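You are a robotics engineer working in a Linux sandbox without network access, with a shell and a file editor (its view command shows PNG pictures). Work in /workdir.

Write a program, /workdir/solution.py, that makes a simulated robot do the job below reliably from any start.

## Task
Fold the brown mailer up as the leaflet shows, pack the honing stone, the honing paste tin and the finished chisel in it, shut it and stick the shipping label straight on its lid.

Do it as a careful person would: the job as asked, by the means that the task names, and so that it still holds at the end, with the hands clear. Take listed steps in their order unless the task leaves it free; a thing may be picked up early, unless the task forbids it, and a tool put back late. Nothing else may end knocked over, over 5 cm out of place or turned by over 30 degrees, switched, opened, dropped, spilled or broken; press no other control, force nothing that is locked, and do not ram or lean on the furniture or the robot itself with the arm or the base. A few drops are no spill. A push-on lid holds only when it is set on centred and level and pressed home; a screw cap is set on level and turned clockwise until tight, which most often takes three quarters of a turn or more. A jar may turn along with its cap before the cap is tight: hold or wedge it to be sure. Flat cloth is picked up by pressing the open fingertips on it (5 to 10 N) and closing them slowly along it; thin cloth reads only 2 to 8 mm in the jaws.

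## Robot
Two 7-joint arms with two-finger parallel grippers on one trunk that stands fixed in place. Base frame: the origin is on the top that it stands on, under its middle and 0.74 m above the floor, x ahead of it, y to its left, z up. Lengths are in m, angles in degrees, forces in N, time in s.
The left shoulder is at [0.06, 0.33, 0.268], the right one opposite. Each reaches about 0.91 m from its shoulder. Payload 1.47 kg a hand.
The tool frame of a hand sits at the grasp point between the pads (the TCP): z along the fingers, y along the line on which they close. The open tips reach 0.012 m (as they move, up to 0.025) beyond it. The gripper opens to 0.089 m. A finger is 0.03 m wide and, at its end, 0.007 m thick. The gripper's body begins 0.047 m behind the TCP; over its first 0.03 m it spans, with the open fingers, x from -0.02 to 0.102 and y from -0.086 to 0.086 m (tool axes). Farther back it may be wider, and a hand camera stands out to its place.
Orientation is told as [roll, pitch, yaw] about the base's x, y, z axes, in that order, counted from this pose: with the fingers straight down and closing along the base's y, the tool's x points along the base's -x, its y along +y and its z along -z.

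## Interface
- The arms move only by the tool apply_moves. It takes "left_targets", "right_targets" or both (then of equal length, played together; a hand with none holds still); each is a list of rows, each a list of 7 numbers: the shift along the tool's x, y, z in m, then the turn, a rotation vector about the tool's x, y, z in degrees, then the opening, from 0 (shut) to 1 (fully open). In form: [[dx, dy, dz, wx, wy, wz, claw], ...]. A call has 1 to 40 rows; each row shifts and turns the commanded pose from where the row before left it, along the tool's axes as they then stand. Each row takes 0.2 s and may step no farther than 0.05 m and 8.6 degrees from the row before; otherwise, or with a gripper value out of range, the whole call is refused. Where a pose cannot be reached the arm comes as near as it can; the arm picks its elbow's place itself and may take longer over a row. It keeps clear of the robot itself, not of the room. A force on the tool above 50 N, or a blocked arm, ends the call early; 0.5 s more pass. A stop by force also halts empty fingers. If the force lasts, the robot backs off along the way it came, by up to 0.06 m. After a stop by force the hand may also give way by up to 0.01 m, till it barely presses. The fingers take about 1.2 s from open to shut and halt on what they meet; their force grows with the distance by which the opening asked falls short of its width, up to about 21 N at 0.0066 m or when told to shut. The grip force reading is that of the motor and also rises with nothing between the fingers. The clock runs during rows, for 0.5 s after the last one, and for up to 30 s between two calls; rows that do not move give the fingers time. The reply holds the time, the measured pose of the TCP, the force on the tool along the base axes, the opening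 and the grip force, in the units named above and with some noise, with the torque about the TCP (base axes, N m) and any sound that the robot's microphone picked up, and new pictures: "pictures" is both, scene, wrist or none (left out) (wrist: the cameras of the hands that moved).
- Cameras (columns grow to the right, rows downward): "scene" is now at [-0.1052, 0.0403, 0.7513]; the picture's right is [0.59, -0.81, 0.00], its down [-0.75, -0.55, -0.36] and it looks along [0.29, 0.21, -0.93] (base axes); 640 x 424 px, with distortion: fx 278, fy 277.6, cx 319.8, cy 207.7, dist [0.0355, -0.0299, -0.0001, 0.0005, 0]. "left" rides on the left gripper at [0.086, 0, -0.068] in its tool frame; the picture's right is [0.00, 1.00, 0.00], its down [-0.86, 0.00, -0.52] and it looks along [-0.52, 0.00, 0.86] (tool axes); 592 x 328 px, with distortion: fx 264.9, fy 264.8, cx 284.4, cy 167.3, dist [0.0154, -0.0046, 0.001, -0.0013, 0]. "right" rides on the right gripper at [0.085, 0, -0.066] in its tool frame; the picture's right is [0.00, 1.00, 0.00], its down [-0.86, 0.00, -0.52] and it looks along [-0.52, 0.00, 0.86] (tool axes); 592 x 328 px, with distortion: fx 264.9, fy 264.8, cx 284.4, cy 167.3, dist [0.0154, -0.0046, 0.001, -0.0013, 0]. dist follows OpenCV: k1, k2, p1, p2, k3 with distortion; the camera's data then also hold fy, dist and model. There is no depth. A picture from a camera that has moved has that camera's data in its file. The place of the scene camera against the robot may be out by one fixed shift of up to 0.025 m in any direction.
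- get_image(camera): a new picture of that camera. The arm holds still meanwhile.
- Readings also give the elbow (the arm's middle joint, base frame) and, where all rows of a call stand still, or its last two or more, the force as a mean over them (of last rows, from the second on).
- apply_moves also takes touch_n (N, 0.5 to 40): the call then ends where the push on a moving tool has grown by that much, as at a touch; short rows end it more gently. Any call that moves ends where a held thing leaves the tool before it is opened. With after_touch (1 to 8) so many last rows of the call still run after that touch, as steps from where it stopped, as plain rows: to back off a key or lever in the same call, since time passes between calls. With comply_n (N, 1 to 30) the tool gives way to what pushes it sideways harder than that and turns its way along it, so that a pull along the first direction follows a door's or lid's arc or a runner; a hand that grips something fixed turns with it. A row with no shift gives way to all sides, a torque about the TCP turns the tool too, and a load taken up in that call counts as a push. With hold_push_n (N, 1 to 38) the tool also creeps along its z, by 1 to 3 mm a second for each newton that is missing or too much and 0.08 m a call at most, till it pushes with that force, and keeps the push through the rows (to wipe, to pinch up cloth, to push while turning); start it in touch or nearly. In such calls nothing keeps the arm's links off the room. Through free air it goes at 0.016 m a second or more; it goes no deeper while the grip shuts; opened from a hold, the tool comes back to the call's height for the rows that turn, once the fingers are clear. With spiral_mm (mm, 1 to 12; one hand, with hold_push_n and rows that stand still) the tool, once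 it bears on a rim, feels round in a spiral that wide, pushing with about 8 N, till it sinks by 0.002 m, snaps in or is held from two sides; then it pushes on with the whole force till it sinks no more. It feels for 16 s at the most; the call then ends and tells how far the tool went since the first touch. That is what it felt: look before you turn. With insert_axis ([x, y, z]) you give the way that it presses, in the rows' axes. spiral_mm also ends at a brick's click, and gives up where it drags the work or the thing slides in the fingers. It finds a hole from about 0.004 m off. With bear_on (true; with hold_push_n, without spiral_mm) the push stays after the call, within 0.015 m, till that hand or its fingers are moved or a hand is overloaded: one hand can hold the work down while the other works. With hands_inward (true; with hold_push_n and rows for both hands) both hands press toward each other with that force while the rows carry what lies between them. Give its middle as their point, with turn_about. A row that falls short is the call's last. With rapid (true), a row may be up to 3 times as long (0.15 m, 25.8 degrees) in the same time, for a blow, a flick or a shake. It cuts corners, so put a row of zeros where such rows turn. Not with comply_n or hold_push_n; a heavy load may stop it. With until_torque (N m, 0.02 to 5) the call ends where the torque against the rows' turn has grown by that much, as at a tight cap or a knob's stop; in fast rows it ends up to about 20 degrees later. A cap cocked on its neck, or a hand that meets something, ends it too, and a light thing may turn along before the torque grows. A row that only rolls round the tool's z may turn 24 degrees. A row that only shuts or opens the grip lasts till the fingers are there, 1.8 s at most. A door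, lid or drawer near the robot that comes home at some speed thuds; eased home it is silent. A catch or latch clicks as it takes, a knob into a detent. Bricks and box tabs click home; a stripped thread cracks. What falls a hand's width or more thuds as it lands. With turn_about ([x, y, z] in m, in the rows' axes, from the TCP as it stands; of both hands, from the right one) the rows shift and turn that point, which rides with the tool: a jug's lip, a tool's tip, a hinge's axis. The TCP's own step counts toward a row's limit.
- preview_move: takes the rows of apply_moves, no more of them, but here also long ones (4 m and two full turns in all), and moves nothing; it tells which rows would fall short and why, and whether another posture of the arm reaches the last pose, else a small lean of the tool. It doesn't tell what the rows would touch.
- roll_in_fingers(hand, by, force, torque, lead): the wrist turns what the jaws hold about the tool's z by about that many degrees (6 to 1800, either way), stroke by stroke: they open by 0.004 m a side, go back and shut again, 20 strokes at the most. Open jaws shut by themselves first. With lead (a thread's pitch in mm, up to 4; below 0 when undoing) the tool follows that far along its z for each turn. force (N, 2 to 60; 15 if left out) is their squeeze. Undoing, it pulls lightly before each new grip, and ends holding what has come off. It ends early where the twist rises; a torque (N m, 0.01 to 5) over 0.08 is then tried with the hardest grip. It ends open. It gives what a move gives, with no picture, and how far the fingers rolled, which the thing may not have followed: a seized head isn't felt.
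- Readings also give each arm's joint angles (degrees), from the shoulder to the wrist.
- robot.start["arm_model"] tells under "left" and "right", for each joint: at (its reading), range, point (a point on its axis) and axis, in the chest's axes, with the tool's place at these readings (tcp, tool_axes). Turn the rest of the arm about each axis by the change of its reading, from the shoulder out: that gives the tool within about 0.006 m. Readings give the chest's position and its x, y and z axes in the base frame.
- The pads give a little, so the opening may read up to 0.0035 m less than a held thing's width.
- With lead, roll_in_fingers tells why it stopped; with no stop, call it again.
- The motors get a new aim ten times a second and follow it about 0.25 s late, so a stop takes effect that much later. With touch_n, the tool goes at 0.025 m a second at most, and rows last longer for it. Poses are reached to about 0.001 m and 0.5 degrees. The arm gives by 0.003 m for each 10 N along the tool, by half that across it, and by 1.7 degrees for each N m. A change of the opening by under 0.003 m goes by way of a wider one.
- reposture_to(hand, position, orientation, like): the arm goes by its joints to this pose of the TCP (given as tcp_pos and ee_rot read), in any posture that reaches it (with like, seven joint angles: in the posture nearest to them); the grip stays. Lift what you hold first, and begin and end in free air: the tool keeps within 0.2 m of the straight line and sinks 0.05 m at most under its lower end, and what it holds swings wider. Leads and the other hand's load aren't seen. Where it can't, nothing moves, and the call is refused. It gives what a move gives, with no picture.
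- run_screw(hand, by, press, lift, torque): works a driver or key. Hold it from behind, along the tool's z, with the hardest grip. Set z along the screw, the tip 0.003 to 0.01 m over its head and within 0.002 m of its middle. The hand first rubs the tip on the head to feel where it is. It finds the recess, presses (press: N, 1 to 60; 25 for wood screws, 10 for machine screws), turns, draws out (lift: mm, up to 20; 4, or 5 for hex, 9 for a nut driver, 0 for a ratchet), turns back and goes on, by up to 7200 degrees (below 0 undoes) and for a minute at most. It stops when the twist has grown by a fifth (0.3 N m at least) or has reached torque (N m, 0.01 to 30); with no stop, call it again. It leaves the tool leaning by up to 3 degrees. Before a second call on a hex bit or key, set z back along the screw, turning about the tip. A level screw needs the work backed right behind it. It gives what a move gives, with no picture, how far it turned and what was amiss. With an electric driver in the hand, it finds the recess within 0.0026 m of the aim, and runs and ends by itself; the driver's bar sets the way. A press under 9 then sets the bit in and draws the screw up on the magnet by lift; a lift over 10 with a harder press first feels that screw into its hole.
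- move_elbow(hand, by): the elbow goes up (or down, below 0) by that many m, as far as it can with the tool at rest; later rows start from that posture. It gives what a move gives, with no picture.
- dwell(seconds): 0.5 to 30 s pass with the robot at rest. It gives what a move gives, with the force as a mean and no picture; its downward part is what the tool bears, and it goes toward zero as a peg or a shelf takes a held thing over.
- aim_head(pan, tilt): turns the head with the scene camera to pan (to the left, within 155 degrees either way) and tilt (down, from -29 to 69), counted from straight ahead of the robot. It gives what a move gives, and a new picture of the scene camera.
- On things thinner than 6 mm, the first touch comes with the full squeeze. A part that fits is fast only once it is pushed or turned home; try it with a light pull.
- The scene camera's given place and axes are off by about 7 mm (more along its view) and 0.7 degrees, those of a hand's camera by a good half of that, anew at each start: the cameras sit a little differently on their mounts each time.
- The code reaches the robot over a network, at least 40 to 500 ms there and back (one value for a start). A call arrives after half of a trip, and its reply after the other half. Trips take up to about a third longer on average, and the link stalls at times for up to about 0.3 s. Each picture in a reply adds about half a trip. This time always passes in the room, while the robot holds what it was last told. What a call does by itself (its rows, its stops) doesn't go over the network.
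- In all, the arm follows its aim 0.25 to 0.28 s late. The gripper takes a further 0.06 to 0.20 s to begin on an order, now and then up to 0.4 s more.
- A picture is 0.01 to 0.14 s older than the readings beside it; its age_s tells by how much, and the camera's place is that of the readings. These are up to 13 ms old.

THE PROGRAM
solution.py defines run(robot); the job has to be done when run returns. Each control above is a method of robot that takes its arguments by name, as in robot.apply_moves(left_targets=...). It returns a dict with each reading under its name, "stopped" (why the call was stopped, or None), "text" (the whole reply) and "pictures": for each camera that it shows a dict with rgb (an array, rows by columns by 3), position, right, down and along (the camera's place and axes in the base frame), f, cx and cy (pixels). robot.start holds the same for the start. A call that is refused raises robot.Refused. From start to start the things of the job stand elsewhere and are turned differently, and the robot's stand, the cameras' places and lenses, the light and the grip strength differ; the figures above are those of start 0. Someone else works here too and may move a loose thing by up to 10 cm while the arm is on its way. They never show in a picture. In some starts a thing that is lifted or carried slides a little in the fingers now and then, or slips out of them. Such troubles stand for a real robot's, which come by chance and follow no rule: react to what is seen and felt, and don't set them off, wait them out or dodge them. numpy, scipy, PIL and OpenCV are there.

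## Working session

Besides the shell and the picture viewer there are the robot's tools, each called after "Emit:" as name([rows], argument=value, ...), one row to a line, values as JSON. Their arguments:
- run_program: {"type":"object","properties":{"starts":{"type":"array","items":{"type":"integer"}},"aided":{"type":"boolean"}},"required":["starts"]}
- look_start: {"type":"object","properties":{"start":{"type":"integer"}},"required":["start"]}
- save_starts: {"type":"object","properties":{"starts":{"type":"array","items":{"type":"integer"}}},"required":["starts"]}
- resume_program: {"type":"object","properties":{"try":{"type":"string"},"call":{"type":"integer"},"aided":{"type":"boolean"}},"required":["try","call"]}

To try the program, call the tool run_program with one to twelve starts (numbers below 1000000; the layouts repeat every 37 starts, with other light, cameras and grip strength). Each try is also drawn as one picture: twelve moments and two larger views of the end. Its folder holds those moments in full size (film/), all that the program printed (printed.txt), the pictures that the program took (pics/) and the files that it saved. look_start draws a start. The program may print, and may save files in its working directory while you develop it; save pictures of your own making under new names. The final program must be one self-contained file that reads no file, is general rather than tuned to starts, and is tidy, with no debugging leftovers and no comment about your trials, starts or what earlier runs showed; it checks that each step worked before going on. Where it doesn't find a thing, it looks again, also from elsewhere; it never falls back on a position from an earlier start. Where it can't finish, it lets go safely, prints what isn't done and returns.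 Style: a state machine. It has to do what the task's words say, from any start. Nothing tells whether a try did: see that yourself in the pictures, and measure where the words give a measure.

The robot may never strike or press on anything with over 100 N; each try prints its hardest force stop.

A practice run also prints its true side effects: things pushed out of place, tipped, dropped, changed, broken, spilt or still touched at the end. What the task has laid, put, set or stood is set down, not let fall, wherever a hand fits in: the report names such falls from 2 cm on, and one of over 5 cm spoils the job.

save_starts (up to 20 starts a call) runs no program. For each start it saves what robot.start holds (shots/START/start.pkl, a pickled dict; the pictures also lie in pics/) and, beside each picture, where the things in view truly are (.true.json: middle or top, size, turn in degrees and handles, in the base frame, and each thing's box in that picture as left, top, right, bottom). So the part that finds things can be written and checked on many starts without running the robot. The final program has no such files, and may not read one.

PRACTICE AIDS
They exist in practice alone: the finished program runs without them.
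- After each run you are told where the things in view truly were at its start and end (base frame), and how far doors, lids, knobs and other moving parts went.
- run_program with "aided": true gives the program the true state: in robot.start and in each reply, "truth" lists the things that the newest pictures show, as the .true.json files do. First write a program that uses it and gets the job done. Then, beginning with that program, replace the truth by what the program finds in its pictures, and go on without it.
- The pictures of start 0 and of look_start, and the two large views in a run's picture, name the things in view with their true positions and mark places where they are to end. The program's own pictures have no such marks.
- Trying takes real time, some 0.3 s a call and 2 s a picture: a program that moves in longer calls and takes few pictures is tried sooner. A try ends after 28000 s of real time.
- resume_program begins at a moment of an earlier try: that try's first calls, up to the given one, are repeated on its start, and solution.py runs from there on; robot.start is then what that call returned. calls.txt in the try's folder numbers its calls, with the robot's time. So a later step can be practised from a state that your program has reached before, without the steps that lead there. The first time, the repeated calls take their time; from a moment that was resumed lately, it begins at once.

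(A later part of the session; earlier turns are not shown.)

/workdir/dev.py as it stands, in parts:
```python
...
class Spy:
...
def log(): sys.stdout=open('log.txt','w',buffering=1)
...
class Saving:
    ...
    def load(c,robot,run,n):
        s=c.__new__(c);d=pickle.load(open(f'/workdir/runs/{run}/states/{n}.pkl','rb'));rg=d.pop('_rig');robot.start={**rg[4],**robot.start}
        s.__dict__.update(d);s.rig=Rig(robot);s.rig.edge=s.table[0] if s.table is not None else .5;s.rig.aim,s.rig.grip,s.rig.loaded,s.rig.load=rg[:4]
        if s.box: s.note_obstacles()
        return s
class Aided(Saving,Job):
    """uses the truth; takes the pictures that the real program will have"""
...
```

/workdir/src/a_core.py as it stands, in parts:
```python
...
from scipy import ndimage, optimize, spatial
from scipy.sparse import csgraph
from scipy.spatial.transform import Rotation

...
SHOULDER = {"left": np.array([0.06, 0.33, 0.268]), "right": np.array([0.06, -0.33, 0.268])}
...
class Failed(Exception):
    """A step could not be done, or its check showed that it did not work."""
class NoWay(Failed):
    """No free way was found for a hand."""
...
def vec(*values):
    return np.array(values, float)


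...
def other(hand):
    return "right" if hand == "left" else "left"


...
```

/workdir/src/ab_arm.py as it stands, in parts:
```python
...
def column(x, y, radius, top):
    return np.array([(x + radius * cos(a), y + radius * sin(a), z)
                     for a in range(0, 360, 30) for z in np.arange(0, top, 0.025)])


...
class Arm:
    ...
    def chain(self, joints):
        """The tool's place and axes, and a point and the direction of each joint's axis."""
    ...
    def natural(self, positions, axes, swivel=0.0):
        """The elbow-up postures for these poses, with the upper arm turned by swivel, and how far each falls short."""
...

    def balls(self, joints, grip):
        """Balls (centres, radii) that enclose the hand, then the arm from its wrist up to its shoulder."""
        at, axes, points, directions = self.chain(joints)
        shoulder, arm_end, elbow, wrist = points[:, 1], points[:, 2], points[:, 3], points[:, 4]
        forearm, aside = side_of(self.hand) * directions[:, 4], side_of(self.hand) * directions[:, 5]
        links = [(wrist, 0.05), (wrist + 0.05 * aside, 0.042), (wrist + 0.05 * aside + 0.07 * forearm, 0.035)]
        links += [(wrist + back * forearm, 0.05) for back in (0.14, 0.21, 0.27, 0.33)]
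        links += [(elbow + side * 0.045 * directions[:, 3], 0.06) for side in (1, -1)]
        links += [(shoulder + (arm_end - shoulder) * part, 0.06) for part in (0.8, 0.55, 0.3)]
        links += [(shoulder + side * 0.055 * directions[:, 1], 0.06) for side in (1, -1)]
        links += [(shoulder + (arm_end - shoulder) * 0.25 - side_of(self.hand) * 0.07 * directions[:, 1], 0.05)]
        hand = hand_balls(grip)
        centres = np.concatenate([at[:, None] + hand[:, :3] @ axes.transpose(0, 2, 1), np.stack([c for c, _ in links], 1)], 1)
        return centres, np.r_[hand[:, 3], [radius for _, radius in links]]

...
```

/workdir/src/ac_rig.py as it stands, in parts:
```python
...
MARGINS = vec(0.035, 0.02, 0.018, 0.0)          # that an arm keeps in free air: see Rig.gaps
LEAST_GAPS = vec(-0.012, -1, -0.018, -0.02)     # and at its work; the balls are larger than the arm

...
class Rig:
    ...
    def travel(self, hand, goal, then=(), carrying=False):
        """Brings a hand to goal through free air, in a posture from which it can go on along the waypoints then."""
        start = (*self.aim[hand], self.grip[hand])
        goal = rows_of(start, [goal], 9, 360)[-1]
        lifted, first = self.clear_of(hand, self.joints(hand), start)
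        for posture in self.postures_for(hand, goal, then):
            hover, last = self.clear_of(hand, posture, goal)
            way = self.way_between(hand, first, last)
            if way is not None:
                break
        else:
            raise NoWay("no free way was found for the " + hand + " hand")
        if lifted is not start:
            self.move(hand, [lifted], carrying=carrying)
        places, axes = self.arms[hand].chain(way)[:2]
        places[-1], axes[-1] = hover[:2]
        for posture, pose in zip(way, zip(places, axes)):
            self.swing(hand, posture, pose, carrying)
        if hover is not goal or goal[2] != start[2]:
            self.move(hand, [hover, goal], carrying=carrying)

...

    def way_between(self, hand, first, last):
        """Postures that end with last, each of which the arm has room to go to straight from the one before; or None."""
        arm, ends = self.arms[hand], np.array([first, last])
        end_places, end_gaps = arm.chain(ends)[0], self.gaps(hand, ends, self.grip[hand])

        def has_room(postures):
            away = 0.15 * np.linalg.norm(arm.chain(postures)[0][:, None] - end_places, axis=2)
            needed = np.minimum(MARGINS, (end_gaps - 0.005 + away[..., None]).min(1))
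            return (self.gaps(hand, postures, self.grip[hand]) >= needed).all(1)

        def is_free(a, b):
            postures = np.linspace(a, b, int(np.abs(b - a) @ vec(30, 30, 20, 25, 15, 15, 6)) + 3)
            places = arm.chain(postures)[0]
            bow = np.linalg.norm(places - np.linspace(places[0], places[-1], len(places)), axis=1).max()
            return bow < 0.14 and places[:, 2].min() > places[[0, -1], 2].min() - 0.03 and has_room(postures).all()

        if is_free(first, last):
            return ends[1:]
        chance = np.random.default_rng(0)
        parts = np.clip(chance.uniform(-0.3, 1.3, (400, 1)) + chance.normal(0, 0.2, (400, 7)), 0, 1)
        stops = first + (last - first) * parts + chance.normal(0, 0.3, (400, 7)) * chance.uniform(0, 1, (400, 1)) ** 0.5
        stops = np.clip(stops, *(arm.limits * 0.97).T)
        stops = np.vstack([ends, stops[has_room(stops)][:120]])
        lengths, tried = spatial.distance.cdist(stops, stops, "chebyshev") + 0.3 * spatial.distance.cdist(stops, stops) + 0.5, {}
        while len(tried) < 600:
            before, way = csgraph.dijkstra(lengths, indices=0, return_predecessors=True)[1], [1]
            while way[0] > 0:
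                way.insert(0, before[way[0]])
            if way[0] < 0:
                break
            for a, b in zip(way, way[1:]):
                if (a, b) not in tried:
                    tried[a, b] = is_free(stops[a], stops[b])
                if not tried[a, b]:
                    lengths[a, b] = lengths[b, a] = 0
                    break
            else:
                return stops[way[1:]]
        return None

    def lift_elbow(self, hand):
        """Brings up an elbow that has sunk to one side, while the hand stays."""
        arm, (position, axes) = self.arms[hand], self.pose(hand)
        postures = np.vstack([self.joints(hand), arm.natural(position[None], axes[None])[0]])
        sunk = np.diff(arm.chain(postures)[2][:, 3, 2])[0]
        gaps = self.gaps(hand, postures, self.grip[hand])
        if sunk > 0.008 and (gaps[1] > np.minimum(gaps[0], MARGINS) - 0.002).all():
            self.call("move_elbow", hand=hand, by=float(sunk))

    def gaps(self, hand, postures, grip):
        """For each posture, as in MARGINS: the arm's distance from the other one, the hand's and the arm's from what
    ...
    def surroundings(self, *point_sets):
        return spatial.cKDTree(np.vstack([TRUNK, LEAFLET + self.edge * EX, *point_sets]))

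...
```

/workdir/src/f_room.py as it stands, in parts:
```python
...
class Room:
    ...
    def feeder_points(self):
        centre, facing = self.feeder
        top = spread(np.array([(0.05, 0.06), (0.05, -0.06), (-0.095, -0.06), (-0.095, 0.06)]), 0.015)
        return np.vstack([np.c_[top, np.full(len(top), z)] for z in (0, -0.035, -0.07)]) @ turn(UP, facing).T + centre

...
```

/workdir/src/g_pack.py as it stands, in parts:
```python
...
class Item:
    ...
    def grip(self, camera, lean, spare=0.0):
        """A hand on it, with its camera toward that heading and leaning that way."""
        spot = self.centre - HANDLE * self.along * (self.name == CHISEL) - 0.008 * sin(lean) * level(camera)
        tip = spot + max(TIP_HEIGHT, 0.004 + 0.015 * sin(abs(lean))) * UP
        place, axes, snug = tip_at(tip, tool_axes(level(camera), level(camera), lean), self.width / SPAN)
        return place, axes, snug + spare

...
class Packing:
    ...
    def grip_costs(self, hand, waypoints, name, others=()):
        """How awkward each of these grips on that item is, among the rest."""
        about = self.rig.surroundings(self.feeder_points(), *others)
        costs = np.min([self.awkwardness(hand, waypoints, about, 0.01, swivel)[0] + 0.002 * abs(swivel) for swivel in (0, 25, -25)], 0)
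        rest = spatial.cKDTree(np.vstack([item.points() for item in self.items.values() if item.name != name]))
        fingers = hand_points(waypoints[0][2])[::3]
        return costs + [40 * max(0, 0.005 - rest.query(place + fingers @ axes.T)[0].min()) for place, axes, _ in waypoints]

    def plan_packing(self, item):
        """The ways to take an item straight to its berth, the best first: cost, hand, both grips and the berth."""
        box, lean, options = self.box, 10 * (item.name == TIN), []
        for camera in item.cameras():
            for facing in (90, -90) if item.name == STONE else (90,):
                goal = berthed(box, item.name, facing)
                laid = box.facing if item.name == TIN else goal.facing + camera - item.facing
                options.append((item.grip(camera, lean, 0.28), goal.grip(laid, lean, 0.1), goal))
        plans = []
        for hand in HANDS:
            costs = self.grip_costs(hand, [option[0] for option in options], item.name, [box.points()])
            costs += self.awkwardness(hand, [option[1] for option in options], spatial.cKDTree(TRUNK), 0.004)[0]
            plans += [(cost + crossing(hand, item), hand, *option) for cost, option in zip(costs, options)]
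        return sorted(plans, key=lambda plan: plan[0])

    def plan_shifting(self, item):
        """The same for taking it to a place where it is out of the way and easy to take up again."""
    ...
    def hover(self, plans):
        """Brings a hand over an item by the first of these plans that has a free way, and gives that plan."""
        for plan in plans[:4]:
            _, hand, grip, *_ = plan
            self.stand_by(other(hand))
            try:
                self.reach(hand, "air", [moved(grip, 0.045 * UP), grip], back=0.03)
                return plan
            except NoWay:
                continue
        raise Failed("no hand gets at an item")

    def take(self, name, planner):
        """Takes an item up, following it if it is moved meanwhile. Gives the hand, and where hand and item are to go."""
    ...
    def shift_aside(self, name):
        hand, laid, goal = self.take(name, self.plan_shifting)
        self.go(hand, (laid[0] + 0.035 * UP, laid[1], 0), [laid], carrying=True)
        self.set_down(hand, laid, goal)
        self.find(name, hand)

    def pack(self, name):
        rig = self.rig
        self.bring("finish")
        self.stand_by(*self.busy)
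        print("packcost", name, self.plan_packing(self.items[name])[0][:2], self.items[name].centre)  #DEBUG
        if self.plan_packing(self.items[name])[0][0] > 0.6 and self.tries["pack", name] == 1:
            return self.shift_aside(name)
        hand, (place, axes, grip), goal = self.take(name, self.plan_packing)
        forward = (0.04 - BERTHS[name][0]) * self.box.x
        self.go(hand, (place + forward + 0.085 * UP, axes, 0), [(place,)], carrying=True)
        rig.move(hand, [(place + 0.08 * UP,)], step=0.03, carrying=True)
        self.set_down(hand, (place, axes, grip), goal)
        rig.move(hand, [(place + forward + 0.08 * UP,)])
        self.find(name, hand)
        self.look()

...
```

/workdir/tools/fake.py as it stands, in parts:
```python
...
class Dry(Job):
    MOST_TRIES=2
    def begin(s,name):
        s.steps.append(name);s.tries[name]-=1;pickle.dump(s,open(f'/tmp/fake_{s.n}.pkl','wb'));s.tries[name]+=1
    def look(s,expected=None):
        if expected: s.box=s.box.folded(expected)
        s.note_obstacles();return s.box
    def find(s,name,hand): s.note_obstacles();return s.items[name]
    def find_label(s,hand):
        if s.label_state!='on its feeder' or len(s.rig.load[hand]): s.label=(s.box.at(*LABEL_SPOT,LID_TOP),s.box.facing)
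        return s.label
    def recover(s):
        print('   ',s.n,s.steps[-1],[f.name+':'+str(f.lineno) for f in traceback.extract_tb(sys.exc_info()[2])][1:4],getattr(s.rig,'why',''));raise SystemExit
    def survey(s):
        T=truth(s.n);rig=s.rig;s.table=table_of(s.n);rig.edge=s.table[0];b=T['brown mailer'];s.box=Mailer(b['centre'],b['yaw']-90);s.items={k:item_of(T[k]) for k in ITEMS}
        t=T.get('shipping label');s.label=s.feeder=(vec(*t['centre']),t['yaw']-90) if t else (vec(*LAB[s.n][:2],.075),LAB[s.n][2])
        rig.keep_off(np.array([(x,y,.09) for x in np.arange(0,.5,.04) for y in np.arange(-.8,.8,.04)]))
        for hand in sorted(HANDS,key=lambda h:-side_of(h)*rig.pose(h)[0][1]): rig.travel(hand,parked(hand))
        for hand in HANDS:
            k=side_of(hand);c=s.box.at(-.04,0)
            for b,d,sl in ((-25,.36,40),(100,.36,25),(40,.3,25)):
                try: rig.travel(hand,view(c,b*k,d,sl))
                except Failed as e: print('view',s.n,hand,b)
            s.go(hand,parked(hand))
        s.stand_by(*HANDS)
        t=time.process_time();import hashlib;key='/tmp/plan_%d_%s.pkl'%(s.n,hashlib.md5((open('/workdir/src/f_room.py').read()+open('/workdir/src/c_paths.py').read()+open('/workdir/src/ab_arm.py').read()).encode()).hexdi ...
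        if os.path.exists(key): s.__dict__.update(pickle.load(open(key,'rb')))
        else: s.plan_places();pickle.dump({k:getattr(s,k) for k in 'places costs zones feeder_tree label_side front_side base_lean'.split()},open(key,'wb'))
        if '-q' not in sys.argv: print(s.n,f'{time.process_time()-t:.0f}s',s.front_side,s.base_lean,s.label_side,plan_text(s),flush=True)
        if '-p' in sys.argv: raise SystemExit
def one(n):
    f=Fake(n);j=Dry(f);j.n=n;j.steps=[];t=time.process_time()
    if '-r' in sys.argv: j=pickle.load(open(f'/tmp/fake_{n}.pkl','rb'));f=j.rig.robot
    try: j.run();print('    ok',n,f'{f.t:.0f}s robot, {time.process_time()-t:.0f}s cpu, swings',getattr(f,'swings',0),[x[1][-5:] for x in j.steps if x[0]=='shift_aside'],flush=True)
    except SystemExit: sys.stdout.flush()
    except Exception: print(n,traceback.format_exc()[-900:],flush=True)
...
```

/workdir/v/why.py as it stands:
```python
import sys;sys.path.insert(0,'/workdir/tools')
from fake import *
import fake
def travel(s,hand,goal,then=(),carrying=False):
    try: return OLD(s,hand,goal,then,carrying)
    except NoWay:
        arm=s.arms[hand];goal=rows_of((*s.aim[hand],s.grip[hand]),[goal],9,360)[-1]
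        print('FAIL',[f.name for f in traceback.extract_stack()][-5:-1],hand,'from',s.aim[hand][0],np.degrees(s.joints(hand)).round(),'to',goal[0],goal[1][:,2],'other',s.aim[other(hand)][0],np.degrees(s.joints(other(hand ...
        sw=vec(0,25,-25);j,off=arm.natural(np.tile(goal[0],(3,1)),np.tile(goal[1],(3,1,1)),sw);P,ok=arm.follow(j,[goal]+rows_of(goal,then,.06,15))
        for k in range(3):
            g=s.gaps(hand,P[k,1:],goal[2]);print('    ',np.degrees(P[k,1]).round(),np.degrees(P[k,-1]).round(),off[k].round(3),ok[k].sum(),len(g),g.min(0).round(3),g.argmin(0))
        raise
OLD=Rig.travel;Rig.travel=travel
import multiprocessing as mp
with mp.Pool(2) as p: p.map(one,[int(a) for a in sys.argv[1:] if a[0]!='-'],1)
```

```bash
cd /workdir; cat > v/why2.py <<'E'
import sys;sys.path.insert(0,'/workdir/tools')
from fake import *
def wb(s,hand,first,last):
    r=OLD(s,hand,first,last)
    if r is None:
        a=s.arms[hand];E=np.array([first,last]);print('NOWAY',hand,np.degrees(E).round(),a.chain(E)[0],s.gaps(hand,E,s.grip[hand]),sep='\n');print('line',s.gaps(hand,np.linspace(first,last,12),s.grip[hand]).T.round(3))
    return r
OLD=Rig.way_between;Rig.way_between=wb
one(int(sys.argv[1]))
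E
python3 v/why2.py 33 -r | head -30;python3 v/why2.py 18 -r | head -13; cat > v/t.py <<'E'
import sys;sys.path.insert(0,'/workdir/tools')
from fake import *
j=pickle.load(open('/tmp/fake_8.pkl','rb'));it=j.items[STONE];print(it.centre,it.facing)
for p in j.plan_packing(it):
    a=j.rig.arms[p[1]];print(p[0],p[1],[np.degrees(a.natural(w[0][None],w[1][None])[0][0]).round() for w in p[2:4]])
E
python3 v/t.py
```

```text
NOWAY
right
[[ 35.  13.  -0.  95.  17.  74.  82.]
 [ 65.   8.   3. 136. -18.  22. -96.]]
[[0.4692 0.0267 0.2707]
 [0.2547 0.1244 0.1047]]
[[0.068  0.1145 0.4553 0.1681]
 [0.0498 0.0311 0.0916 0.1681]]
line [[ 0.068  0.059  0.026 -0.004 -0.013 -0.015 -0.053 -0.039 -0.001 -0.008  0.02   0.05 ]
 [ 0.115  0.093  0.071  0.047  0.027  0.01  -0.006 -0.013 -0.009 -0.012  0.011  0.031]
 [ 0.455  0.439  0.424  0.405  0.387  0.37   0.352  0.335  0.319  0.303  0.288  0.092]
 [ 0.168  0.168  0.168  0.168  0.168  0.168  0.168  0.168  0.168  0.168  0.168  0.168]]
NOWAY
right
[[ 35.  13.  -0.  95.  17.  74.  82.]
 [ 35.   9.  32. 135. -28.  24. -90.]]
[[0.4692 0.0267 0.2707]
 [0.2547 0.1244 0.1047]]
[[0.068  0.1145 0.4553 0.1681]
 [0.0498 0.0311 0.2752 0.1681]]
line [[ 0.068  0.062  0.033  0.005 -0.004 -0.004 -0.055 -0.045 -0.007 -0.007  0.018  0.05 ]
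 [ 0.115  0.094  0.072  0.047  0.024  0.006 -0.005 -0.008 -0.01  -0.015  0.008  0.031]
 [ 0.455  0.439  0.423  0.404  0.386  0.369  0.352  0.335  0.319  0.304  0.289  0.275]
 [ 0.168  0.168  0.168  0.168  0.168  0.168  0.168  0.168  0.168  0.168  0.168  0.168]]
trouble: no free way was found for the right hand
    33 ('shut',) ['shut:184', 'reach:48', 'go:38'] 
NOWAY
right
[[ 114.  -27.    0.  172.  -24.   59.  152.]
 [ -33.    1.    0.  146.   31.   54. -146.]]
[[ 0.0615 -0.1625  0.0682]
 [ 0.36   -0.4285  0.0682]]
[[0.3009 0.0281 0.0499 0.0277]
 [0.4419 0.03   0.2576 0.1158]]
line [[ 0.301  0.256  0.233  0.238  0.256  0.249  0.274  0.299  0.324  0.37   0.433  0.442]
 [ 0.028 -0.018 -0.006 -0.03  -0.049 -0.057 -0.057 -0.047 -0.027 -0.007  0.004  0.03 ]
 [ 0.05   0.052  0.052  0.081  0.089  0.099  0.273  0.272  0.271  0.267  0.263  0.258]
 [ 0.028  0.038  0.048  0.059  0.069  0.079  0.089  0.1    0.11   0.12   0.13   0.116]]
NOWAY
[ 0.13  -0.204  0.   ] 6.0
0.14279999999999998 left [array([ 83.,  29.,   0., 112.,  -0.,  39.,  89.]), array([ 26.,  -6.,   0., 162.,  -0.,  24., 126.])]
0.14279999999999998 left [array([ 83.,  29.,   0., 112.,  -0.,  39.,  89.]), array([ 26.,  -6.,   0., 162.,  -0.,  24., -54.])]
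0.14279999999999998 left [array([ 83.,  29.,   0., 112.,  -0.,  39., -91.]), array([ 26.,  -6.,   0., 162.,  -0.,  24., -54.])]
0.14279999999999998 left [array([ 83.,  29.,   0., 112.,  -0.,  39., -91.]), array([ 26.,  -6.,   0., 162.,  -0.,  24., 126.])]
11.403572361082293 right [array([  61., -115.,    0.,  181.,   -0.,   92., -125.]), array([ 62.,  38.,   0.,  97.,   0.,  45., 142.])]
11.403572361082293 right [array([  61., -115.,    0.,  181.,   -0.,   92., -125.]), array([ 62.,  38.,   0.,  97.,   0.,  45., -38.])]
11.403572959049502 right [array([  61., -115.,    0.,  181.,   -0.,   92.,   55.]), array([ 62.,  38.,   0.,  97.,   0.,  45., -38.])]
11.403572959049502 right [array([  61., -115.,    0.,  181.,   -0.,   92.,   55.]), array([ 62.,  38.,   0.,  97.,   0.,  45., 142.])]
```

```bash
cd /workdir; python3 - <<'E'
import sys;sys.path.insert(0,'tools')
from sub import sub
s=open('src/ac_rig.py').read()
a=s.index('    def way_between');b=s.index('    def lift_elbow')
s=s[:a]+'''    def way_between(self, hand, first, last):
        """Postures from first to last, with room for the arm on the straight way from each to the next; or None.
        Trees of such ways are grown from both ends till they meet."""
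        arm, ends = self.arms[hand], np.array([first, last])
        end_places, end_gaps = arm.chain(ends)[0], self.gaps(hand, ends, self.grip[hand])

        def farthest(a, b):
            """How far the arm gets on the way from a to b."""
            postures = np.linspace(a, b, int(np.abs(b - a) @ JOINT_WEIGHTS) + 3)
            away = 0.15 * np.linalg.norm(arm.chain(postures)[0][:, None] - end_places, axis=2)
            needed = np.minimum(MARGINS, (end_gaps - 0.005 + away[..., None]).min(1))
            free = (self.gaps(hand, postures, self.grip[hand]) >= needed).all(1)
            return b if free.all() else postures[max(0, free.argmin() - 3)]

        def grow(tree, toward):
            branch = tree[np.linalg.norm((np.array([way[-1] for way in tree]) - toward) * JOINT_WEIGHTS, axis=1).argmin()]
            end = farthest(branch[-1], toward)
            if np.abs(end - branch[-1]).max() < 0.05 and end is not toward:
                return branch
            tree.append(branch + [end])
            return tree[-1]

        if farthest(first, last) is last:
            return [first, last]
        trees = [[first]], [[last]]
        for number, posture in enumerate(arm.sample(ends, 400)):
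            way = grow(trees[number % 2], posture)
            rest = grow(trees[1 - number % 2], way[-1])
            if rest[-1] is way[-1]:
                way = (way + rest[-2::-1])[::-1 if number % 2 else 1]
                for at in range(len(way)):
                    while at + 2 < len(way) and (skip := next((k for k in range(len(way) - 1, at + 1, -1)
                                                               if farthest(way[at], way[k]) is way[k]), None)):
                        del way[at + 1:skip]
                return way
        return None

'''+s[b:]
s=s.replace('''        places, axes = self.arms[hand].chain(way)[:2]
''','''        way = np.vstack([self.arms[hand].stops(a, b) for a, b in zip(way, way[1:])])
        places, axes = self.arms[hand].chain(way)[:2]
''')
s=s.replace('''LEAST_GAPS =''','''JOINT_WEIGHTS = vec(30, 30, 20, 25, 15, 15, 6)   # steps to the radian, when a way is looked over
LEAST_GAPS =''')
s=s.replace('''                    while at + 2 < len(way) and (skip := next((k for k in range(len(way) - 1, at + 1, -1)
                                                               if farthest(way[at], way[k]) is way[k]), None)):
                        del way[at + 1:skip]
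''','''                    seen = (k for k in range(len(way) - 1, at + 1, -1) if farthest(way[at], way[k]) is way[k])
                    del way[at + 1:next(seen, at + 1)]
''')
open('src/ac_rig.py','w').write(s)
sub('src/ab_arm.py','''    def balls(self''','''    def sample(self, ends, count):
        """Postures with the hand somewhere about and above its places in these two, the nearer ones first."""
        chance, (places, axes) = np.random.default_rng(0), self.chain(ends)[:2]
        scatter, part = np.linspace(0.3, 1, count)[:, None], np.clip(chance.uniform(-0.6, 1.6, (count, 1)), 0, 1)
        places = places[0] + (places[1] - places[0]) * part + scatter * chance.normal((0.04, 0, 0.08), 0.13, (count, 3))
        places[:, 2] = np.clip(places[:, 2], 0.06, 0.4)
        leans = Rotation.from_rotvec(scatter * chance.normal(0, 0.3, (count, 3))).as_matrix()
        joints = self.natural(places, leans @ axes[part[:, 0].round().astype(int)], chance.normal(0, 15, count))[0]
        joints[:, 6] = np.interp(chance.uniform(-0.7, 1.7, count), (0, 1), ends[:, 6])
        return joints

    def stops(self, first, last):
        """The postures to stop at on the straight way, so that the hand's path bows little between them."""
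        places = self.chain(np.linspace(first, last, 12))[0]
        bow = np.linalg.norm(places - np.linspace(places[0], places[-1], 12), axis=1).max()
        if bow < 0.14 and places[:, 2].min() > places[[0, -1], 2].min() - 0.03:
            return [last]
        return self.stops(first, (first + last) / 2) + self.stops((first + last) / 2, last)

    def balls(self''')
sub('src/a_core.py','from scipy.sparse import csgraph\n','')
f='src/g_pack.py'
sub(f,'self.rig.surroundings(self.feeder_points(), *others)','self.rig.surroundings(self.feeder_points(), column(*SHOULDER[other(hand)][:2], 0.12, 0.45), *others)')
sub(f,'''        if self.plan_packing(self.items[name])[0][0] > 0.6 and self.tries["pack", name] == 1:''','''        if self.tries["pack", name] % 2 == (self.plan_packing(self.items[name])[0][0] > 0.6):''')
E
cp /tmp/fake_8.pkl /tmp/f8.pkl; time python3 v/why.py 33 8 18 -r 2>&1 | cut -c1-260 | grep -v "^     \["
```

```text
    ok 33 618s robot, 6s cpu, swings 91 []
packcost honing stone (np.float64(1.5674104051018014), 'left') [ 0.13  -0.204  0.   ]
packcost honing stone (np.float64(0.2790640763394411), 'right') [ 0.135 -0.005  0.   ]
not done: pack honing stone
    ok 8 501s robot, 9s cpu, swings 78 []
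packcost honing stone (np.float64(0.012015709350064609), 'right') [ 0.335 -0.245  0.   ]
packcost honing paste tin (np.float64(0.059225685920878214), 'right') [ 0.282 -0.325  0.   ]
packcost finished chisel (np.float64(0.0), 'right') [ 0.36  -0.395  0.   ]
    ok 18 697s robot, 33s cpu, swings 104 ['stone', 'hisel', 'hisel', 'hisel']
real	0m41.351s
user	0m50.132s
sys	0m0.682s
```

```bash
cd /workdir; python3 - <<'E'
import sys;sys.path.insert(0,'tools')
from sub import sub
f='src/g_pack.py'
s=open(f).read()
a=s.index('        print("packcost"');b=s.index('        forward = (0.04')
s=s[:a]+'''        try:
            hand, (place, axes, grip), goal = self.take(name, self.plan_packing)
        except NoWay:
            return self.shift_aside(name)
'''+s[b:]
s=s.replace('raise Failed("no hand gets at an item")','raise NoWay("no hand gets at an item")')
s=s.replace('''        return sorted(plans, key=lambda plan: plan[0])

    def plan_shifting''','''        return sorted((plan for plan in plans if plan[0] < 0.5 + 0.3 * self.tries["pack", item.name]), key=lambda plan: plan[0])

    def plan_shifting''')
open(f,'w').write(s)
sub('tools/fake.py','MOST_TRIES=2','MOST_TRIES=3')
sub('dev.py','MOST_TRIES=2','MOST_TRIES=3')
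E
cat > solution.py <<'E'
import sys; sys.path.insert(0,'/workdir')
from dev import *
def run(robot):
    log();Aided(Spy(robot)).run()
E
export OMP_NUM_THREADS=1; (nice -n 19 python3 tools/fake.py > v/fake_all.txt 2>&1 &) ; cat tools/short.py
```

```text
import sys,re
L=open(sys.argv[1]).read().split('\n');n=int(sys.argv[2]);W=int(sys.argv[3])
prev={}
out=[]
for l in L:
    if not l: continue
    l=l.replace('get_image','pic').replace(' taken','').replace(' (the readings are from after the stop)','').replace('; the commanded pose is now the measured one','').replace("'",'').replace('stopped in row','row').replace(', ',',')
    l=re.sub(r"hardest press of base,trunk or arm so far: \d+ N( \| )?|stops so far: \d+,the hardest at \d+ N( \| )?","",l)
    l=re.sub(r'(travel|push|press|set_grip|lift_off|look|park):\d+<',r'\1<',l)
    def hand(m):
        v=[float(x) for x in m.group(2).split()];F=[float(x) for x in m.group(3).split(',')];h=m.group(1)
        p=prev.get(h);prev[h]=(v,F,m.group(4))
        if p and max(abs(a-b) for a,b in zip(v,p[0]))<.35 and max(abs(a-b) for a,b in zip(F,p[1]))<2.5 and abs(float(m.group(4))-float(p[2]))<.5: return ''
        Fs='' if max(map(abs,F))<1.3 else ' F'+','.join(f'{x:.0f}' if abs(x)>5 else f'{x:.1f}' for x in F)
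        w='' if p and abs(float(m.group(4))-float(p[2]))<.4 else ' w'+m.group(4)
        return f" {h}[{' '.join(f'{x:g}' for x in v)}]{Fs}{w}"
    l=re.sub(r' ([lr])\[([-\d. e]+)\] F=\[([^\]]*)\] w=([-\d.]+)',hand,l)
    m=re.search(r'\{([^}]*)\}\[(.*?)\)?\] ',l+' ') if l.startswith('#') else None
    if m:
        d=dict(x.split(': ') for x in m.group(1).split(',') if x);old=prev.setdefault('f',{});ch=[]
        for k,v in d.items():
            if abs(float(v)-old.get(k,0))>1.4: ch.append(f'{k}={float(v):.0f}');old[k]=float(v)
        mm=re.search(r'\[\(\[(.*?)\],(.*?),(.*?)\)\]',l);ps=''
        if mm:
            c=[float(x)*1e3 for x in mm.group(1).split(',')]+[float(mm.group(2))-90,float(mm.group(3))]
            if 'p' not in prev or max(abs(a-b) for a,b in zip(c,prev['p']))>1.5: prev['p']=c;ps=' box('+' '.join(f'{x:.0f}' for x in c)+')'
        l=re.sub(r'\{[^}]*\}\[(\(.*?\))?\]',('{'+' '.join(ch)+'}' if ch else '')+ps,l,count=1)
    out.append(re.sub(' +',' ',l)[:W])
print('\n'.join(out[n-1:] if n>0 else out[n:]))
```

Emit:
run_program(starts=[33,8,19,5], aided=true)

```text
start 33: the program ran to its end; ended at 700 s after 503 calls; force stops 0; side effects: none; picture: runs/067_start33/film.png
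truly, at the start (base frame, m): brown mailer middle [0.321, 0.116, 0.002], turned 90.0 degrees; honing stone middle [0.418, -0.334, 0.009], turned -102.0 degrees; brown mailer inside top [0.317, 0.116, 0.003], turned 90.0 degrees; honing paste tin middle [0.411, -0.218, 0.009], turned -25.0 degrees; finished chisel middle [0.256, -0.209, 0.01], turned -154.0 degrees; shipping label middle [0.162, 0.565, 0.075], turned 71.0 degrees; brown mailer right front ear middle [0.412, 0.248, 0.002], turned to -0.0 degrees (shut 90.0, open 0.0); brown mailer right outer wall middle [0.321, 0.256, 0.002], turned to 0.0 degrees (shut 90.0, open 0.0); brown mailer right wall top middle [0.321, 0.29, 0.002], turned to 0.0 degrees (shut 90.0, open 0.0); brown mailer left inner wall middle [0.32, -0.094, 0.002], turned to 0.0 degrees (shut 90.0, open 0.0); brown mailer right inner wall middle [0.321, 0.325, 0.002], turned to 0.0 degrees (shut 90.0, open 0.0); brown mailer front wall middle [0.413, 0.115, 0.002], turned to 0.0 degrees (shut 90.0, open 0.0); brown mailer left wall top middle [0.32, -0.059, 0.002], turned to 0.0 degrees (shut 90.0, open 0.0); brown mailer left front ear middle [0.412, -0.017, 0.002], turned to -0.0 degrees (shut 90.0, open 0.0); brown mailer right back ear middle [0.229, 0.248, 0.002], turned to 0.0 degrees (shut 90.0, open 0.0); brown mailer left outer wall middle [0.32, -0.024, 0.002], turned to 0.0 degrees (shut 90.0, open 0.0)
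truly, at the end (base frame, m): brown mailer middle [0.289, 0.14, 0.002], turned 111.0 degrees; honing stone middle [0.266, 0.085, 0.012], turned 109.0 degrees; brown mailer inside top [0.285, 0.139, 0.003], turned 111.0 degrees; honing paste tin middle [0.253, 0.162, 0.012], turned -5.0 degrees; finished chisel middle [0.304, 0.145, 0.013], turned 108.0 degrees; shipping label middle [0.162, 0.565, 0.075], turned 71.0 degrees; brown mailer tuck flap middle [0.333, 0.157, 0.145], turned to 52.9 degrees (shut 90.0, open 0.0); brown mailer left lid wing middle [0.319, 0.047, 0.091], turned to 87.8 degrees (shut 90.0, open 0.0); brown mailer left wall top middle [0.326, 0.042, 0.065], turned to 83.4 degrees (shut 90.0, open 0.0); brown mailer right lid wing middle [0.249, 0.23, 0.091], turned to 87.9 degrees (shut 90.0, open 0.0); brown mailer lid middle [0.268, 0.132, 0.107], turned to 47.5 degrees (shut 90.0, open 0.0); brown mailer left outer wall middle [0.327, 0.039, 0.033], turned to 89.6 degrees (shut 90.0, open 0.0); brown mailer left inner wall middle [0.324, 0.045, 0.034], turned to 95.9 degrees (shut 90.0, open 0.0); brown mailer right wall top middle [0.251, 0.238, 0.065], turned to 82.1 degrees (shut 90.0, open 0.0); brown mailer right front ear middle [0.283, 0.25, 0.032], turned to 89.5 degrees (shut 90.0, open 0.0); brown mailer front wall middle [0.346, 0.162, 0.033], turned to 89.6 degrees (shut 90.0, open 0.0)
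truly, parts that move: brown mailer right front ear turns from 90 (shut) to 0 (open) degrees: -0 at the start, -69.3 to 166.1 on the way, 89.5 at the end; brown mailer right outer wall turns from 90 (shut) to 0 (open) degrees: 0 at the start, 0 to 90.4 on the way, 89.6 at the end; brown mailer right wall top turns from 90 (shut) to 0 (open) degrees: 0 at the start, 0 to 91.8 on the way, 82.1 at the end; brown mailer left inner wall turns from 90 (shut) to 0 (open) degrees: 0 at the start, 0 to 109.1 on the way, 95.9 at the end; brown mailer right inner wall turns from 90 (shut) to 0 (open) degrees: 0 at the start, 0 to 107.3 on the way, 97.1 at the end; brown mailer front wall turns from 90 (shut) to 0 (open) degrees: 0 at the start, 0 to 161.7 on the way, 89.6 at the end; brown mailer left wall top turns from 90 (shut) to 0 (open) degrees: 0 at the start, -0.5 to 91.8 on the way, 83.4 at the end; brown mailer left front ear turns from 90 (shut) to 0 (open) degrees: -0 at the start, -69.3 to 165.6 on the way, 89.5 at the end

start 8: the program ran to its end; ended at 175 s after 108 calls; force stops 0; side effects: none; picture: runs/067_start8/film.png
truly, at the start (base frame, m): brown mailer middle [0.231, 0.17, 0.002], turned 118.0 degrees; honing stone middle [0.13, -0.204, 0.009], turned 6.0 degrees; brown mailer inside top [0.227, 0.168, 0.003], turned 118.0 degrees; honing paste tin middle [0.28, -0.258, 0.009], turned 125.0 degrees; finished chisel middle [0.196, -0.118, 0.01], turned 174.0 degrees; brown mailer right front ear middle [0.248, 0.33, 0.002], turned to -0.0 degrees (shut 90.0, open 0.0); brown mailer front wall middle [0.312, 0.214, 0.002], turned to 0.0 degrees (shut 90.0, open 0.0); brown mailer left inner wall middle [0.331, -0.014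, 0.002], turned to 0.0 degrees (shut 90.0, open 0.0); brown mailer left wall top middle [0.314, 0.016, 0.002], turned to 0.0 degrees (shut 90.0, open 0.0); brown mailer left outer wall middle [0.298, 0.047, 0.002], turned to 0.0 degrees (shut 90.0, open 0.0); brown mailer right outer wall middle [0.164, 0.293, 0.002], turned to 0.0 degrees (shut 90.0, open 0.0); brown mailer left front ear middle [0.375, 0.097, 0.002], turned to -0.0 degrees (shut 90.0, open 0.0); brown mailer left back ear middle [0.213, 0.01, 0.002], turned to 0.0 degrees (shut 90.0, open 0.0); brown mailer left lid wing middle [0.125, -0.024, 0.002], turned to 0.0 degrees (shut 90.0, open 0.0); brown mailer right back ear middle [0.087, 0.242, 0.002], turned to 0.0 degrees (shut 90.0, open 0.0); brown mailer back wall middle [0.149, 0.125, 0.002], turned to -0.0 degrees (shut 90.0, open 0.0)
truly, at the end (base frame, m): brown mailer middle [0.317, 0.16, 0.02], turned 92.0 degrees; honing stone middle [0.13, -0.204, 0.009], turned 6.0 degrees; brown mailer inside top [0.313, 0.16, 0.02], turned 92.0 degrees; honing paste tin middle [0.28, -0.258, 0.009], turned 125.0 degrees; finished chisel middle [0.196, -0.118, 0.01], turned 174.0 degrees; shipping label middle [0.085, 0.523, 0.075], turned 109.0 degrees; brown mailer left front ear middle [0.393, 0.03, 0.065], turned to -0.0 degrees (shut 90.0, open 0.0); brown mailer right front ear middle [0.386, 0.294, 0.065], turned to 0.0 degrees (shut 90.0, open 0.0); brown mailer front wall middle [0.39, 0.162, 0.066], turned to 46.0 degrees (shut 90.0, open 0.0); brown mailer left outer wall middle [0.321, 0.02, 0.02], turned to 0.1 degrees (shut 90.0, open 0.0); brown mailer right outer wall middle [0.314, 0.3, 0.02], turned to 0.1 degrees (shut 90.0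, open 0.0); brown mailer left wall top middle [0.322, -0.015, 0.02], turned to -0.0 degrees (shut 90.0, open 0.0); brown mailer right wall top middle [0.313, 0.335, 0.02], turned to -0.0 degrees (shut 90.0, open 0.0); brown mailer left inner wall middle [0.323, -0.049, 0.02], turned to -0.0 degrees (shut 90.0, open 0.0); brown mailer right inner wall middle [0.312, 0.369, 0.02], turned to -0.0 degrees (shut 90.0, open 0.0); brown mailer left back ear middle [0.232, 0.025, 0.002], turned to 0.1 degrees (shut 90.0, open 0.0)
truly, parts that move: brown mailer right front ear turns from 90 (shut) to 0 (open) degrees: -0 at the start, -0 to -0 on the way, 0 at the end; brown mailer front wall turns from 90 (shut) to 0 (open) degrees: 0 at the start, 0 to 64.7 on the way, 46 at the end; brown mailer left inner wall turns from 90 (shut) to 0 (open) degrees: 0 at the start, 0 to 0 on the way, -0 at the end; brown mailer left wall top turns from 90 (shut) to 0 (open) degrees: 0 at the start, 0 to 0 on the way, -0 at the end; brown mailer left outer wall turns from 90 (shut) to 0 (open) degrees: 0 at the start, -0.1 to 0.1 on the way, 0.1 at the end; brown mailer right outer wall turns from 90 (shut) to 0 (open) degrees: 0 at the start, 0 to 0.1 on the way, 0.1 at the end; brown mailer left front ear turns from 90 (shut) to 0 (open) degrees: -0 at the start, -0 to -0 on the way, -0 at the end; brown mailer left back ear turns from 90 (shut) to 0 (open) degrees: 0 at the start, 0 to 0.1 on the way, 0.1 at the end

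start 19: the program ran to its end; ended at 202 s after 128 calls; force stops 0; side effects: none; picture: runs/067_start19/film.png
truly, at the start (base frame, m): brown mailer middle [0.282, -0.25, 0.002], turned 87.0 degrees; honing stone middle [0.137, -0.692, 0.009], turned 142.0 degrees; brown mailer inside top [0.278, -0.25, 0.003], turned 87.0 degrees; honing paste tin middle [0.302, -0.718, 0.009], turned -114.0 degrees; finished chisel middle [0.215, -0.505, 0.01], turned 156.0 degrees; shipping label middle [0.21, 0.183, 0.075], turned 121.0 degrees; brown mailer right front ear middle [0.38, -0.122, 0.002], turned to -0.0 degrees (shut 90.0, open 0.0); brown mailer right inner wall middle [0.292, -0.041, 0.002], turned to 0.0 degrees (shut 90.0, open 0.0); brown mailer right wall top middle [0.29, -0.075, 0.002], turned to 0.0 degrees (shut 90.0, open 0.0); brown mailer right outer wall middle [0.289, -0.11, 0.002], turned to 0.0 degrees (shut 90.0, open 0.0); brown mailer right back ear middle [0.197, -0.113, 0.002], turned to 0.0 degrees (shut 90.0, open 0.0); brown mailer front wall middle [0.374, -0.254, 0.002], turned to 0.0 degrees (shut 90.0, open 0.0); maple dowel middle [0.137, -1.022, 0.033], turned 90.0 degrees; label feeder middle [0.182, 0.166, 0.038], turned 121.0 degrees; brown mailer back wall middle [0.189, -0.245, 0.002], turned to -0.0 degrees (shut 90.0, open 0.0); maple dowel middle [0.137, -1.064, 0.033], turned 90.0 degrees
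truly, at the end (base frame, m): brown mailer middle [0.321, -0.193, 0.02], turned 84.0 degrees; honing stone middle [0.137, -0.692, 0.009], turned 142.0 degrees; brown mailer inside top [0.316, -0.193, 0.02], turned 84.0 degrees; honing paste tin middle [0.302, -0.718, 0.009], turned -114.0 degrees; finished chisel middle [0.235, -0.544, 0.01], turned -180.0 degrees; shipping label middle [0.21, 0.183, 0.075], turned 121.0 degrees; brown mailer left front ear middle [0.379, -0.333, 0.064], turned to -0.0 degrees (shut 90.0, open 0.0); brown mailer right front ear middle [0.407, -0.069, 0.064], turned to 0.0 degrees (shut 90.0, open 0.0); brown mailer front wall middle [0.393, -0.201, 0.065], turned to 46.1 degrees (shut 90.0, open 0.0); brown mailer right wall top middle [0.339, -0.02, 0.02], turned to -0.0 degrees (shut 90.0, open 0.0); brown mailer right inner wall middle [0.343, 0.015, 0.02], turned to -0.0 degrees (shut 90.0, open 0.0); brown mailer right outer wall middle [0.336, -0.054, 0.02], turned to 0.0 degrees (shut 90.0, open 0.0); brown mailer left outer wall middle [0.306, -0.333, 0.02], turned to 0.3 degrees (shut 90.0, open 0.0); brown mailer left wall top middle [0.302, -0.367, 0.02], turned to -0.0 degrees (shut 90.0, open 0.0); brown mailer left inner wall middle [0.298, -0.401, 0.02], turned to -0.0 degrees (shut 90.0, open 0.0); brown mailer right back ear middle [0.246, -0.052, 0.002], turned to 0.1 degrees (shut 90.0, open 0.0)
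truly, parts that move: brown mailer right front ear turns from 90 (shut) to 0 (open) degrees: -0 at the start, -0 to -0 on the way, 0 at the end; brown mailer right inner wall turns from 90 (shut) to 0 (open) degrees: 0 at the start, 0 to 0 on the way, -0 at the end; brown mailer right wall top turns from 90 (shut) to 0 (open) degrees: 0 at the start, 0 to 0 on the way, -0 at the end; brown mailer right outer wall turns from 90 (shut) to 0 (open) degrees: 0 at the start, -0.1 to 0 on the way, 0 at the end; brown mailer right back ear turns from 90 (shut) to 0 (open) degrees: 0 at the start, 0 to 0.1 on the way, 0.1 at the end; brown mailer front wall turns from 90 (shut) to 0 (open) degrees: 0 at the start, 0 to 64.7 on the way, 46.1 at the end; brown mailer back wall turns from 90 (shut) to 0 (open) degrees: -0 at the start, -0 to 25.4 on the way, 16.5 at the end; brown mailer left inner wall turns from 90 (shut) to 0 (open) degrees: 0 at the start, 0 to 0 on the way, -0 at the end

start 5: the program ran to its end; ended at 344 s after 178 calls; force stops 0; side effects: none; picture: runs/067_start5/film.png
truly, at the start (base frame, m): brown mailer middle [0.226, -0.161, 0.002], turned 110.0 degrees; honing stone middle [0.206, -0.632, 0.009], turned -112.0 degrees; brown mailer inside top [0.222, -0.162, 0.003], turned 110.0 degrees; honing paste tin middle [0.342, -0.624, 0.009], turned 112.0 degrees; finished chisel middle [0.246, -0.446, 0.01], turned -24.0 degrees; shipping label middle [0.131, 0.128, 0.075], turned 80.0 degrees; brown mailer front wall middle [0.313, -0.129, 0.002], turned to 0.0 degrees (shut 90.0, open 0.0); brown mailer right front ear middle [0.266, -0.005, 0.002], turned to -0.0 degrees (shut 90.0, open 0.0); maple dowel middle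 [0.187, -0.972, 0.033], turned 90.0 degrees; brown mailer left front ear middle [0.358, -0.253, 0.002], turned to -0.0 degrees (shut 90.0, open 0.0); brown mailer right outer wall middle [0.177, -0.03, 0.002], turned to 0.0 degrees (shut 90.0, open 0.0); brown mailer right wall top middle [0.165, 0.003, 0.002], turned to 0.0 degrees (shut 90.0, open 0.0); maple dowel middle [0.187, -1.014, 0.033], turned 90.0 degrees; brown mailer right inner wall middle [0.153, 0.035, 0.002], turned to 0.0 degrees (shut 90.0, open 0.0); dowel rack middle [0.187, -1.035, 0.011], turned 90.0 degrees; maple dowel middle [0.187, -1.056, 0.033], turned 90.0 degrees
truly, at the end (base frame, m): brown mailer middle [0.661, -0.102, -0.651], turned 80.0 degrees; honing stone middle [0.206, -0.632, 0.009], turned -112.0 degrees; brown mailer inside top [0.665, -0.103, -0.649], turned 80.0 degrees; honing paste tin middle [0.342, -0.624, 0.009], turned 112.0 degrees; finished chisel middle [0.246, -0.446, 0.01], turned -24.0 degrees; shipping label middle [0.131, 0.128, 0.075], turned 80.0 degrees
truly, parts that move: brown mailer front wall turns from 90 (shut) to 0 (open) degrees: 0 at the start, 0 to 163.1 on the way, 92 at the end; brown mailer right front ear turns from 90 (shut) to 0 (open) degrees: -0 at the start, -76.5 to -0 on the way, -37.3 at the end; brown mailer left front ear turns from 90 (shut) to 0 (open) degrees: -0 at the start, -76.5 to -0 on the way, -37.4 at the end; brown mailer right outer wall turns from 90 (shut) to 0 (open) degrees: 0 at the start, -0.4 to 0.3 on the way, 0 at the end; brown mailer right wall top turns from 90 (shut) to 0 (open) degrees: 0 at the start, -0.6 to 0 on the way, -0.5 at the end; brown mailer right inner wall turns from 90 (shut) to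 0 (open) degrees: 0 at the start, 0 to 0.7 on the way, 0.4 at the end; brown mailer left inner wall turns from 90 (shut) to 0 (open) degrees: 0 at the start, 0 to 0 on the way, -0 at the end; brown mailer left wall top turns from 90 (shut) to 0 (open) degrees: 0 at the start, 0 to 0 on the way, -0 at the end
```

```bash
cd /workdir; for s in 33 8 19 5; do echo == $s; grep -E "^(STEP|trouble|not done|PLAN|view)" runs/067_start$s/log.txt | cut -c1-260; done; cat v/fake_all.txt | cut -c1-200 | grep -v "^[0-9]* [0-9]*s"
```

```text
== 33
STEP ('survey',) after call 0
PLAN 25.0 1 8 1 li(0.34,0.12,20,s1,0.13) wa(0.34,0.12,20,s-1,0.02) e(0.36,0.16,0,s1,0.05) e(0.36,0.16,0,s-1,0.00) si(0.36,0.16,0,s1,0.00) w(0.36,0.16,0,s1,0.12) w(0.36,0.16,0,s-1,0.00) tu(0.36,0.16,0,s1,0.05) fi(0.36,0.16,0,s1,0.00)
STEP ('raise_front_wall',) after call 27
STEP ('start_back_wall',) after call 60
STEP ('crease_front_wall',) after call 80
STEP ('raise_back_wall',) after call 105
STEP ('fold_ears', 1) after call 125
STEP ('fold_ears', -1) after call 153
STEP ('fold_side', 1) after call 182
STEP ('fold_side', -1) after call 213
STEP ('fold_wing', 1) after call 237
STEP ('fold_wing', -1) after call 276
STEP ('fold_tuck',) after call 310
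STEP ('pack', 'honing stone') after call 338
STEP ('pack', 'honing paste tin') after call 362
STEP ('push_stone_back',) after call 388
STEP ('pack', 'finished chisel') after call 400
STEP ('shut',) after call 426
trouble: the tuck met the front wall
STEP ('shut',) after call 458
trouble: the tuck met the front wall
STEP ('shut',) after call 487
trouble: the front wall was not caught
not done: shut
== 8
STEP ('survey',) after call 0
PLAN 25.8 1 0 1 li(0.32,0.16,10,s1,0.26) wa(0.32,0.16,0,s-1,0.45) e(0.32,0.16,-10,s1,0.08) e(0.32,0.16,0,s-1,0.03) si(0.32,0.16,0,s1,0.02) w(0.30,0.24,-20,s1,0.22) w(0.32,0.24,10,s-1,0.24) tu(0.32,0.24,10,s-1,0.06) fi(0.30,0.12,0,s1,0.22)
STEP ('raise_front_wall',) after call 29
STEP ('start_back_wall',) after call 64
STEP ('start_back_wall',) after call 88
trouble: the front wall was not caught
STEP ('start_back_wall',) after call 98
trouble: the front wall was not caught
not done: start_back_wall
== 19
STEP ('survey',) after call 0
view no free way was found for the left hand
PLAN 23.8 -1 8 1 li(0.32,-0.16,-10,s-1,0.30) wa(0.32,-0.20,0,s1,0.51) e(0.32,-0.20,-10,s1,0.04) e(0.32,-0.12,10,s-1,0.10) si(0.32,-0.12,0,s-1,0.03) w(0.32,-0.16,-10,s1,0.26) w(0.30,-0.24,20,s-1,0.23) tu(0.30,-0.16,0,s-1,0.20) fi(0.30,-0.08,0,s-1,0.22)
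STEP ('shift_aside', 'finished chisel') after call 30
STEP ('raise_front_wall',) after call 47
STEP ('start_back_wall',) after call 83
trouble: a move ended early: out of reach
STEP ('start_back_wall',) after call 108
trouble: the front wall was not caught
STEP ('start_back_wall',) after call 118
trouble: the front wall was not caught
not done: start_back_wall
== 5
STEP ('survey',) after call 0
PLAN 25.0 -1 8 1 li(0.37,-0.16,-10,s-1,0.17) wa(0.37,-0.16,0,s1,0.03) e(0.37,-0.16,0,s1,0.00) e(0.37,-0.16,0,s-1,0.00) si(0.37,-0.16,0,s-1,0.00) w(0.34,-0.16,0,s1,0.16) w(0.34,-0.16,0,s-1,0.13) tu(0.34,-0.16,0,s-1,0.00) fi(0.34,-0.16,0,s-1,0.05)
STEP ('raise_front_wall',) after call 29
STEP ('start_back_wall',) after call 64
STEP ('crease_front_wall',) after call 88
STEP ('raise_back_wall',) after call 113
STEP ('fold_ears', 1) after call 131
trouble: the front wall was not caught
STEP ('fold_ears', 1) after call 146
trouble: the front wall was not caught
STEP ('fold_ears', 1) after call 161
trouble: the front wall was not caught
not done: fold_ears 1
    ok 1 677s robot, 47s cpu, swings 95 ['e tin', 'hisel']
    ok 0 645s robot, 71s cpu, swings 97 []
view 3 right -25
trouble: a pose is out of the left arm's reach
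    2 ('stick_label',) ['stick_label:72', 'stand_by:26', 'let_go:21'] 
trouble: a pose is out of the left arm's reach
    3 ('stick_label',) ['stick_label:72', 'stand_by:26', 'let_go:21'] 
trouble: a pose is out of the left arm's reach
    5 ('stick_label',) ['stick_label:70', 'shift:124', 'move:121'] 
    ok 4 682s robot, 67s cpu, swings 101 ['e tin']
    ok 7 642s robot, 71s cpu, swings 92 ['hisel']
    ok 6 683s robot, 75s cpu, swings 103 []
    ok 9 675s robot, 67s cpu, swings 101 ['hisel']
    ok 8 687s robot, 69s cpu, swings 101 []
    ok 10 650s robot, 64s cpu, swings 94 ['stone']
    ok 11 686s robot, 107s cpu, swings 104 []
    ok 12 671s robot, 60s cpu, swings 99 ['hisel']
view 13 left -25
trouble: a pose is out of the left arm's reach
    13 ('stick_label',) ['stick_label:72', 'stand_by:26', 'let_go:21'] 
trouble: a pose is out of the left arm's reach
    14 ('stick_label',) ['stick_label:70', 'shift:124', 'move:121'] 
trouble: a pose is out of the left arm's reach
    16 ('stick_label',) ['stick_label:72', 'stand_by:26', 'let_go:21'] 
    ok 15 721s robot, 101s cpu, swings 113 ['hisel']
    ok 18 697s robot, 73s cpu, swings 104 ['stone', 'hisel']
    ok 17 666s robot, 103s cpu, swings 101 []
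view 19 left -25
    ok 19 688s robot, 67s cpu, swings 100 ['hisel']
trouble: a pose is out of the left arm's reach
    20 ('stick_label',) ['stick_label:70', 'shift:124', 'move:121'] 
view 21 left -25
view 21 left 100
trouble: a pose is out of the left arm's reach
    21 ('stick_label',) ['stick_label:72', 'stand_by:26', 'let_go:21'] 
    ok 22 671s robot, 69s cpu, swings 99 []
view 23 left -25
trouble: a pose is out of the left arm's reach
    23 ('stick_label',) ['stick_label:69', 'shift:124', 'move:121'] 
trouble: a pose is out of the left arm's reach
    24 ('stick_label',) ['stick_label:70', 'shift:124', 'move:121'] 
trouble: a pose is out of the left arm's reach
    25 ('fold_wing', 1) ['fold_wing:227', 'stand_by:31', 'travel:142'] 
    ok 27 661s robot, 63s cpu, swings 96 ['hisel']
trouble: no free way was found for the right hand
    26 ('pack', 'finished chisel') ['pack:151', 'shift_aside:140', 'go:43'] 
trouble: a pose is out of the left arm's reach
    29 ('stick_label',) ['stick_label:70', 'shift:124', 'move:121'] 
    ok 28 698s robot, 97s cpu, swings 114 ['hisel']
trouble: a pose is out of the left arm's reach
    30 ('stick_label',) ['stick_label:72', 'stand_by:26', 'let_go:21'] 
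    ok 31 636s robot, 96s cpu, swings 99 []
    ok 32 668s robot, 63s cpu, swings 98 []
    ok 33 624s robot, 60s cpu, swings 93 []
    ok 34 660s robot, 69s cpu, swings 100 []
    ok 35 715s robot, 79s cpu, swings 108 []
    ok 36 664s robot, 63s cpu, swings 99 []
```

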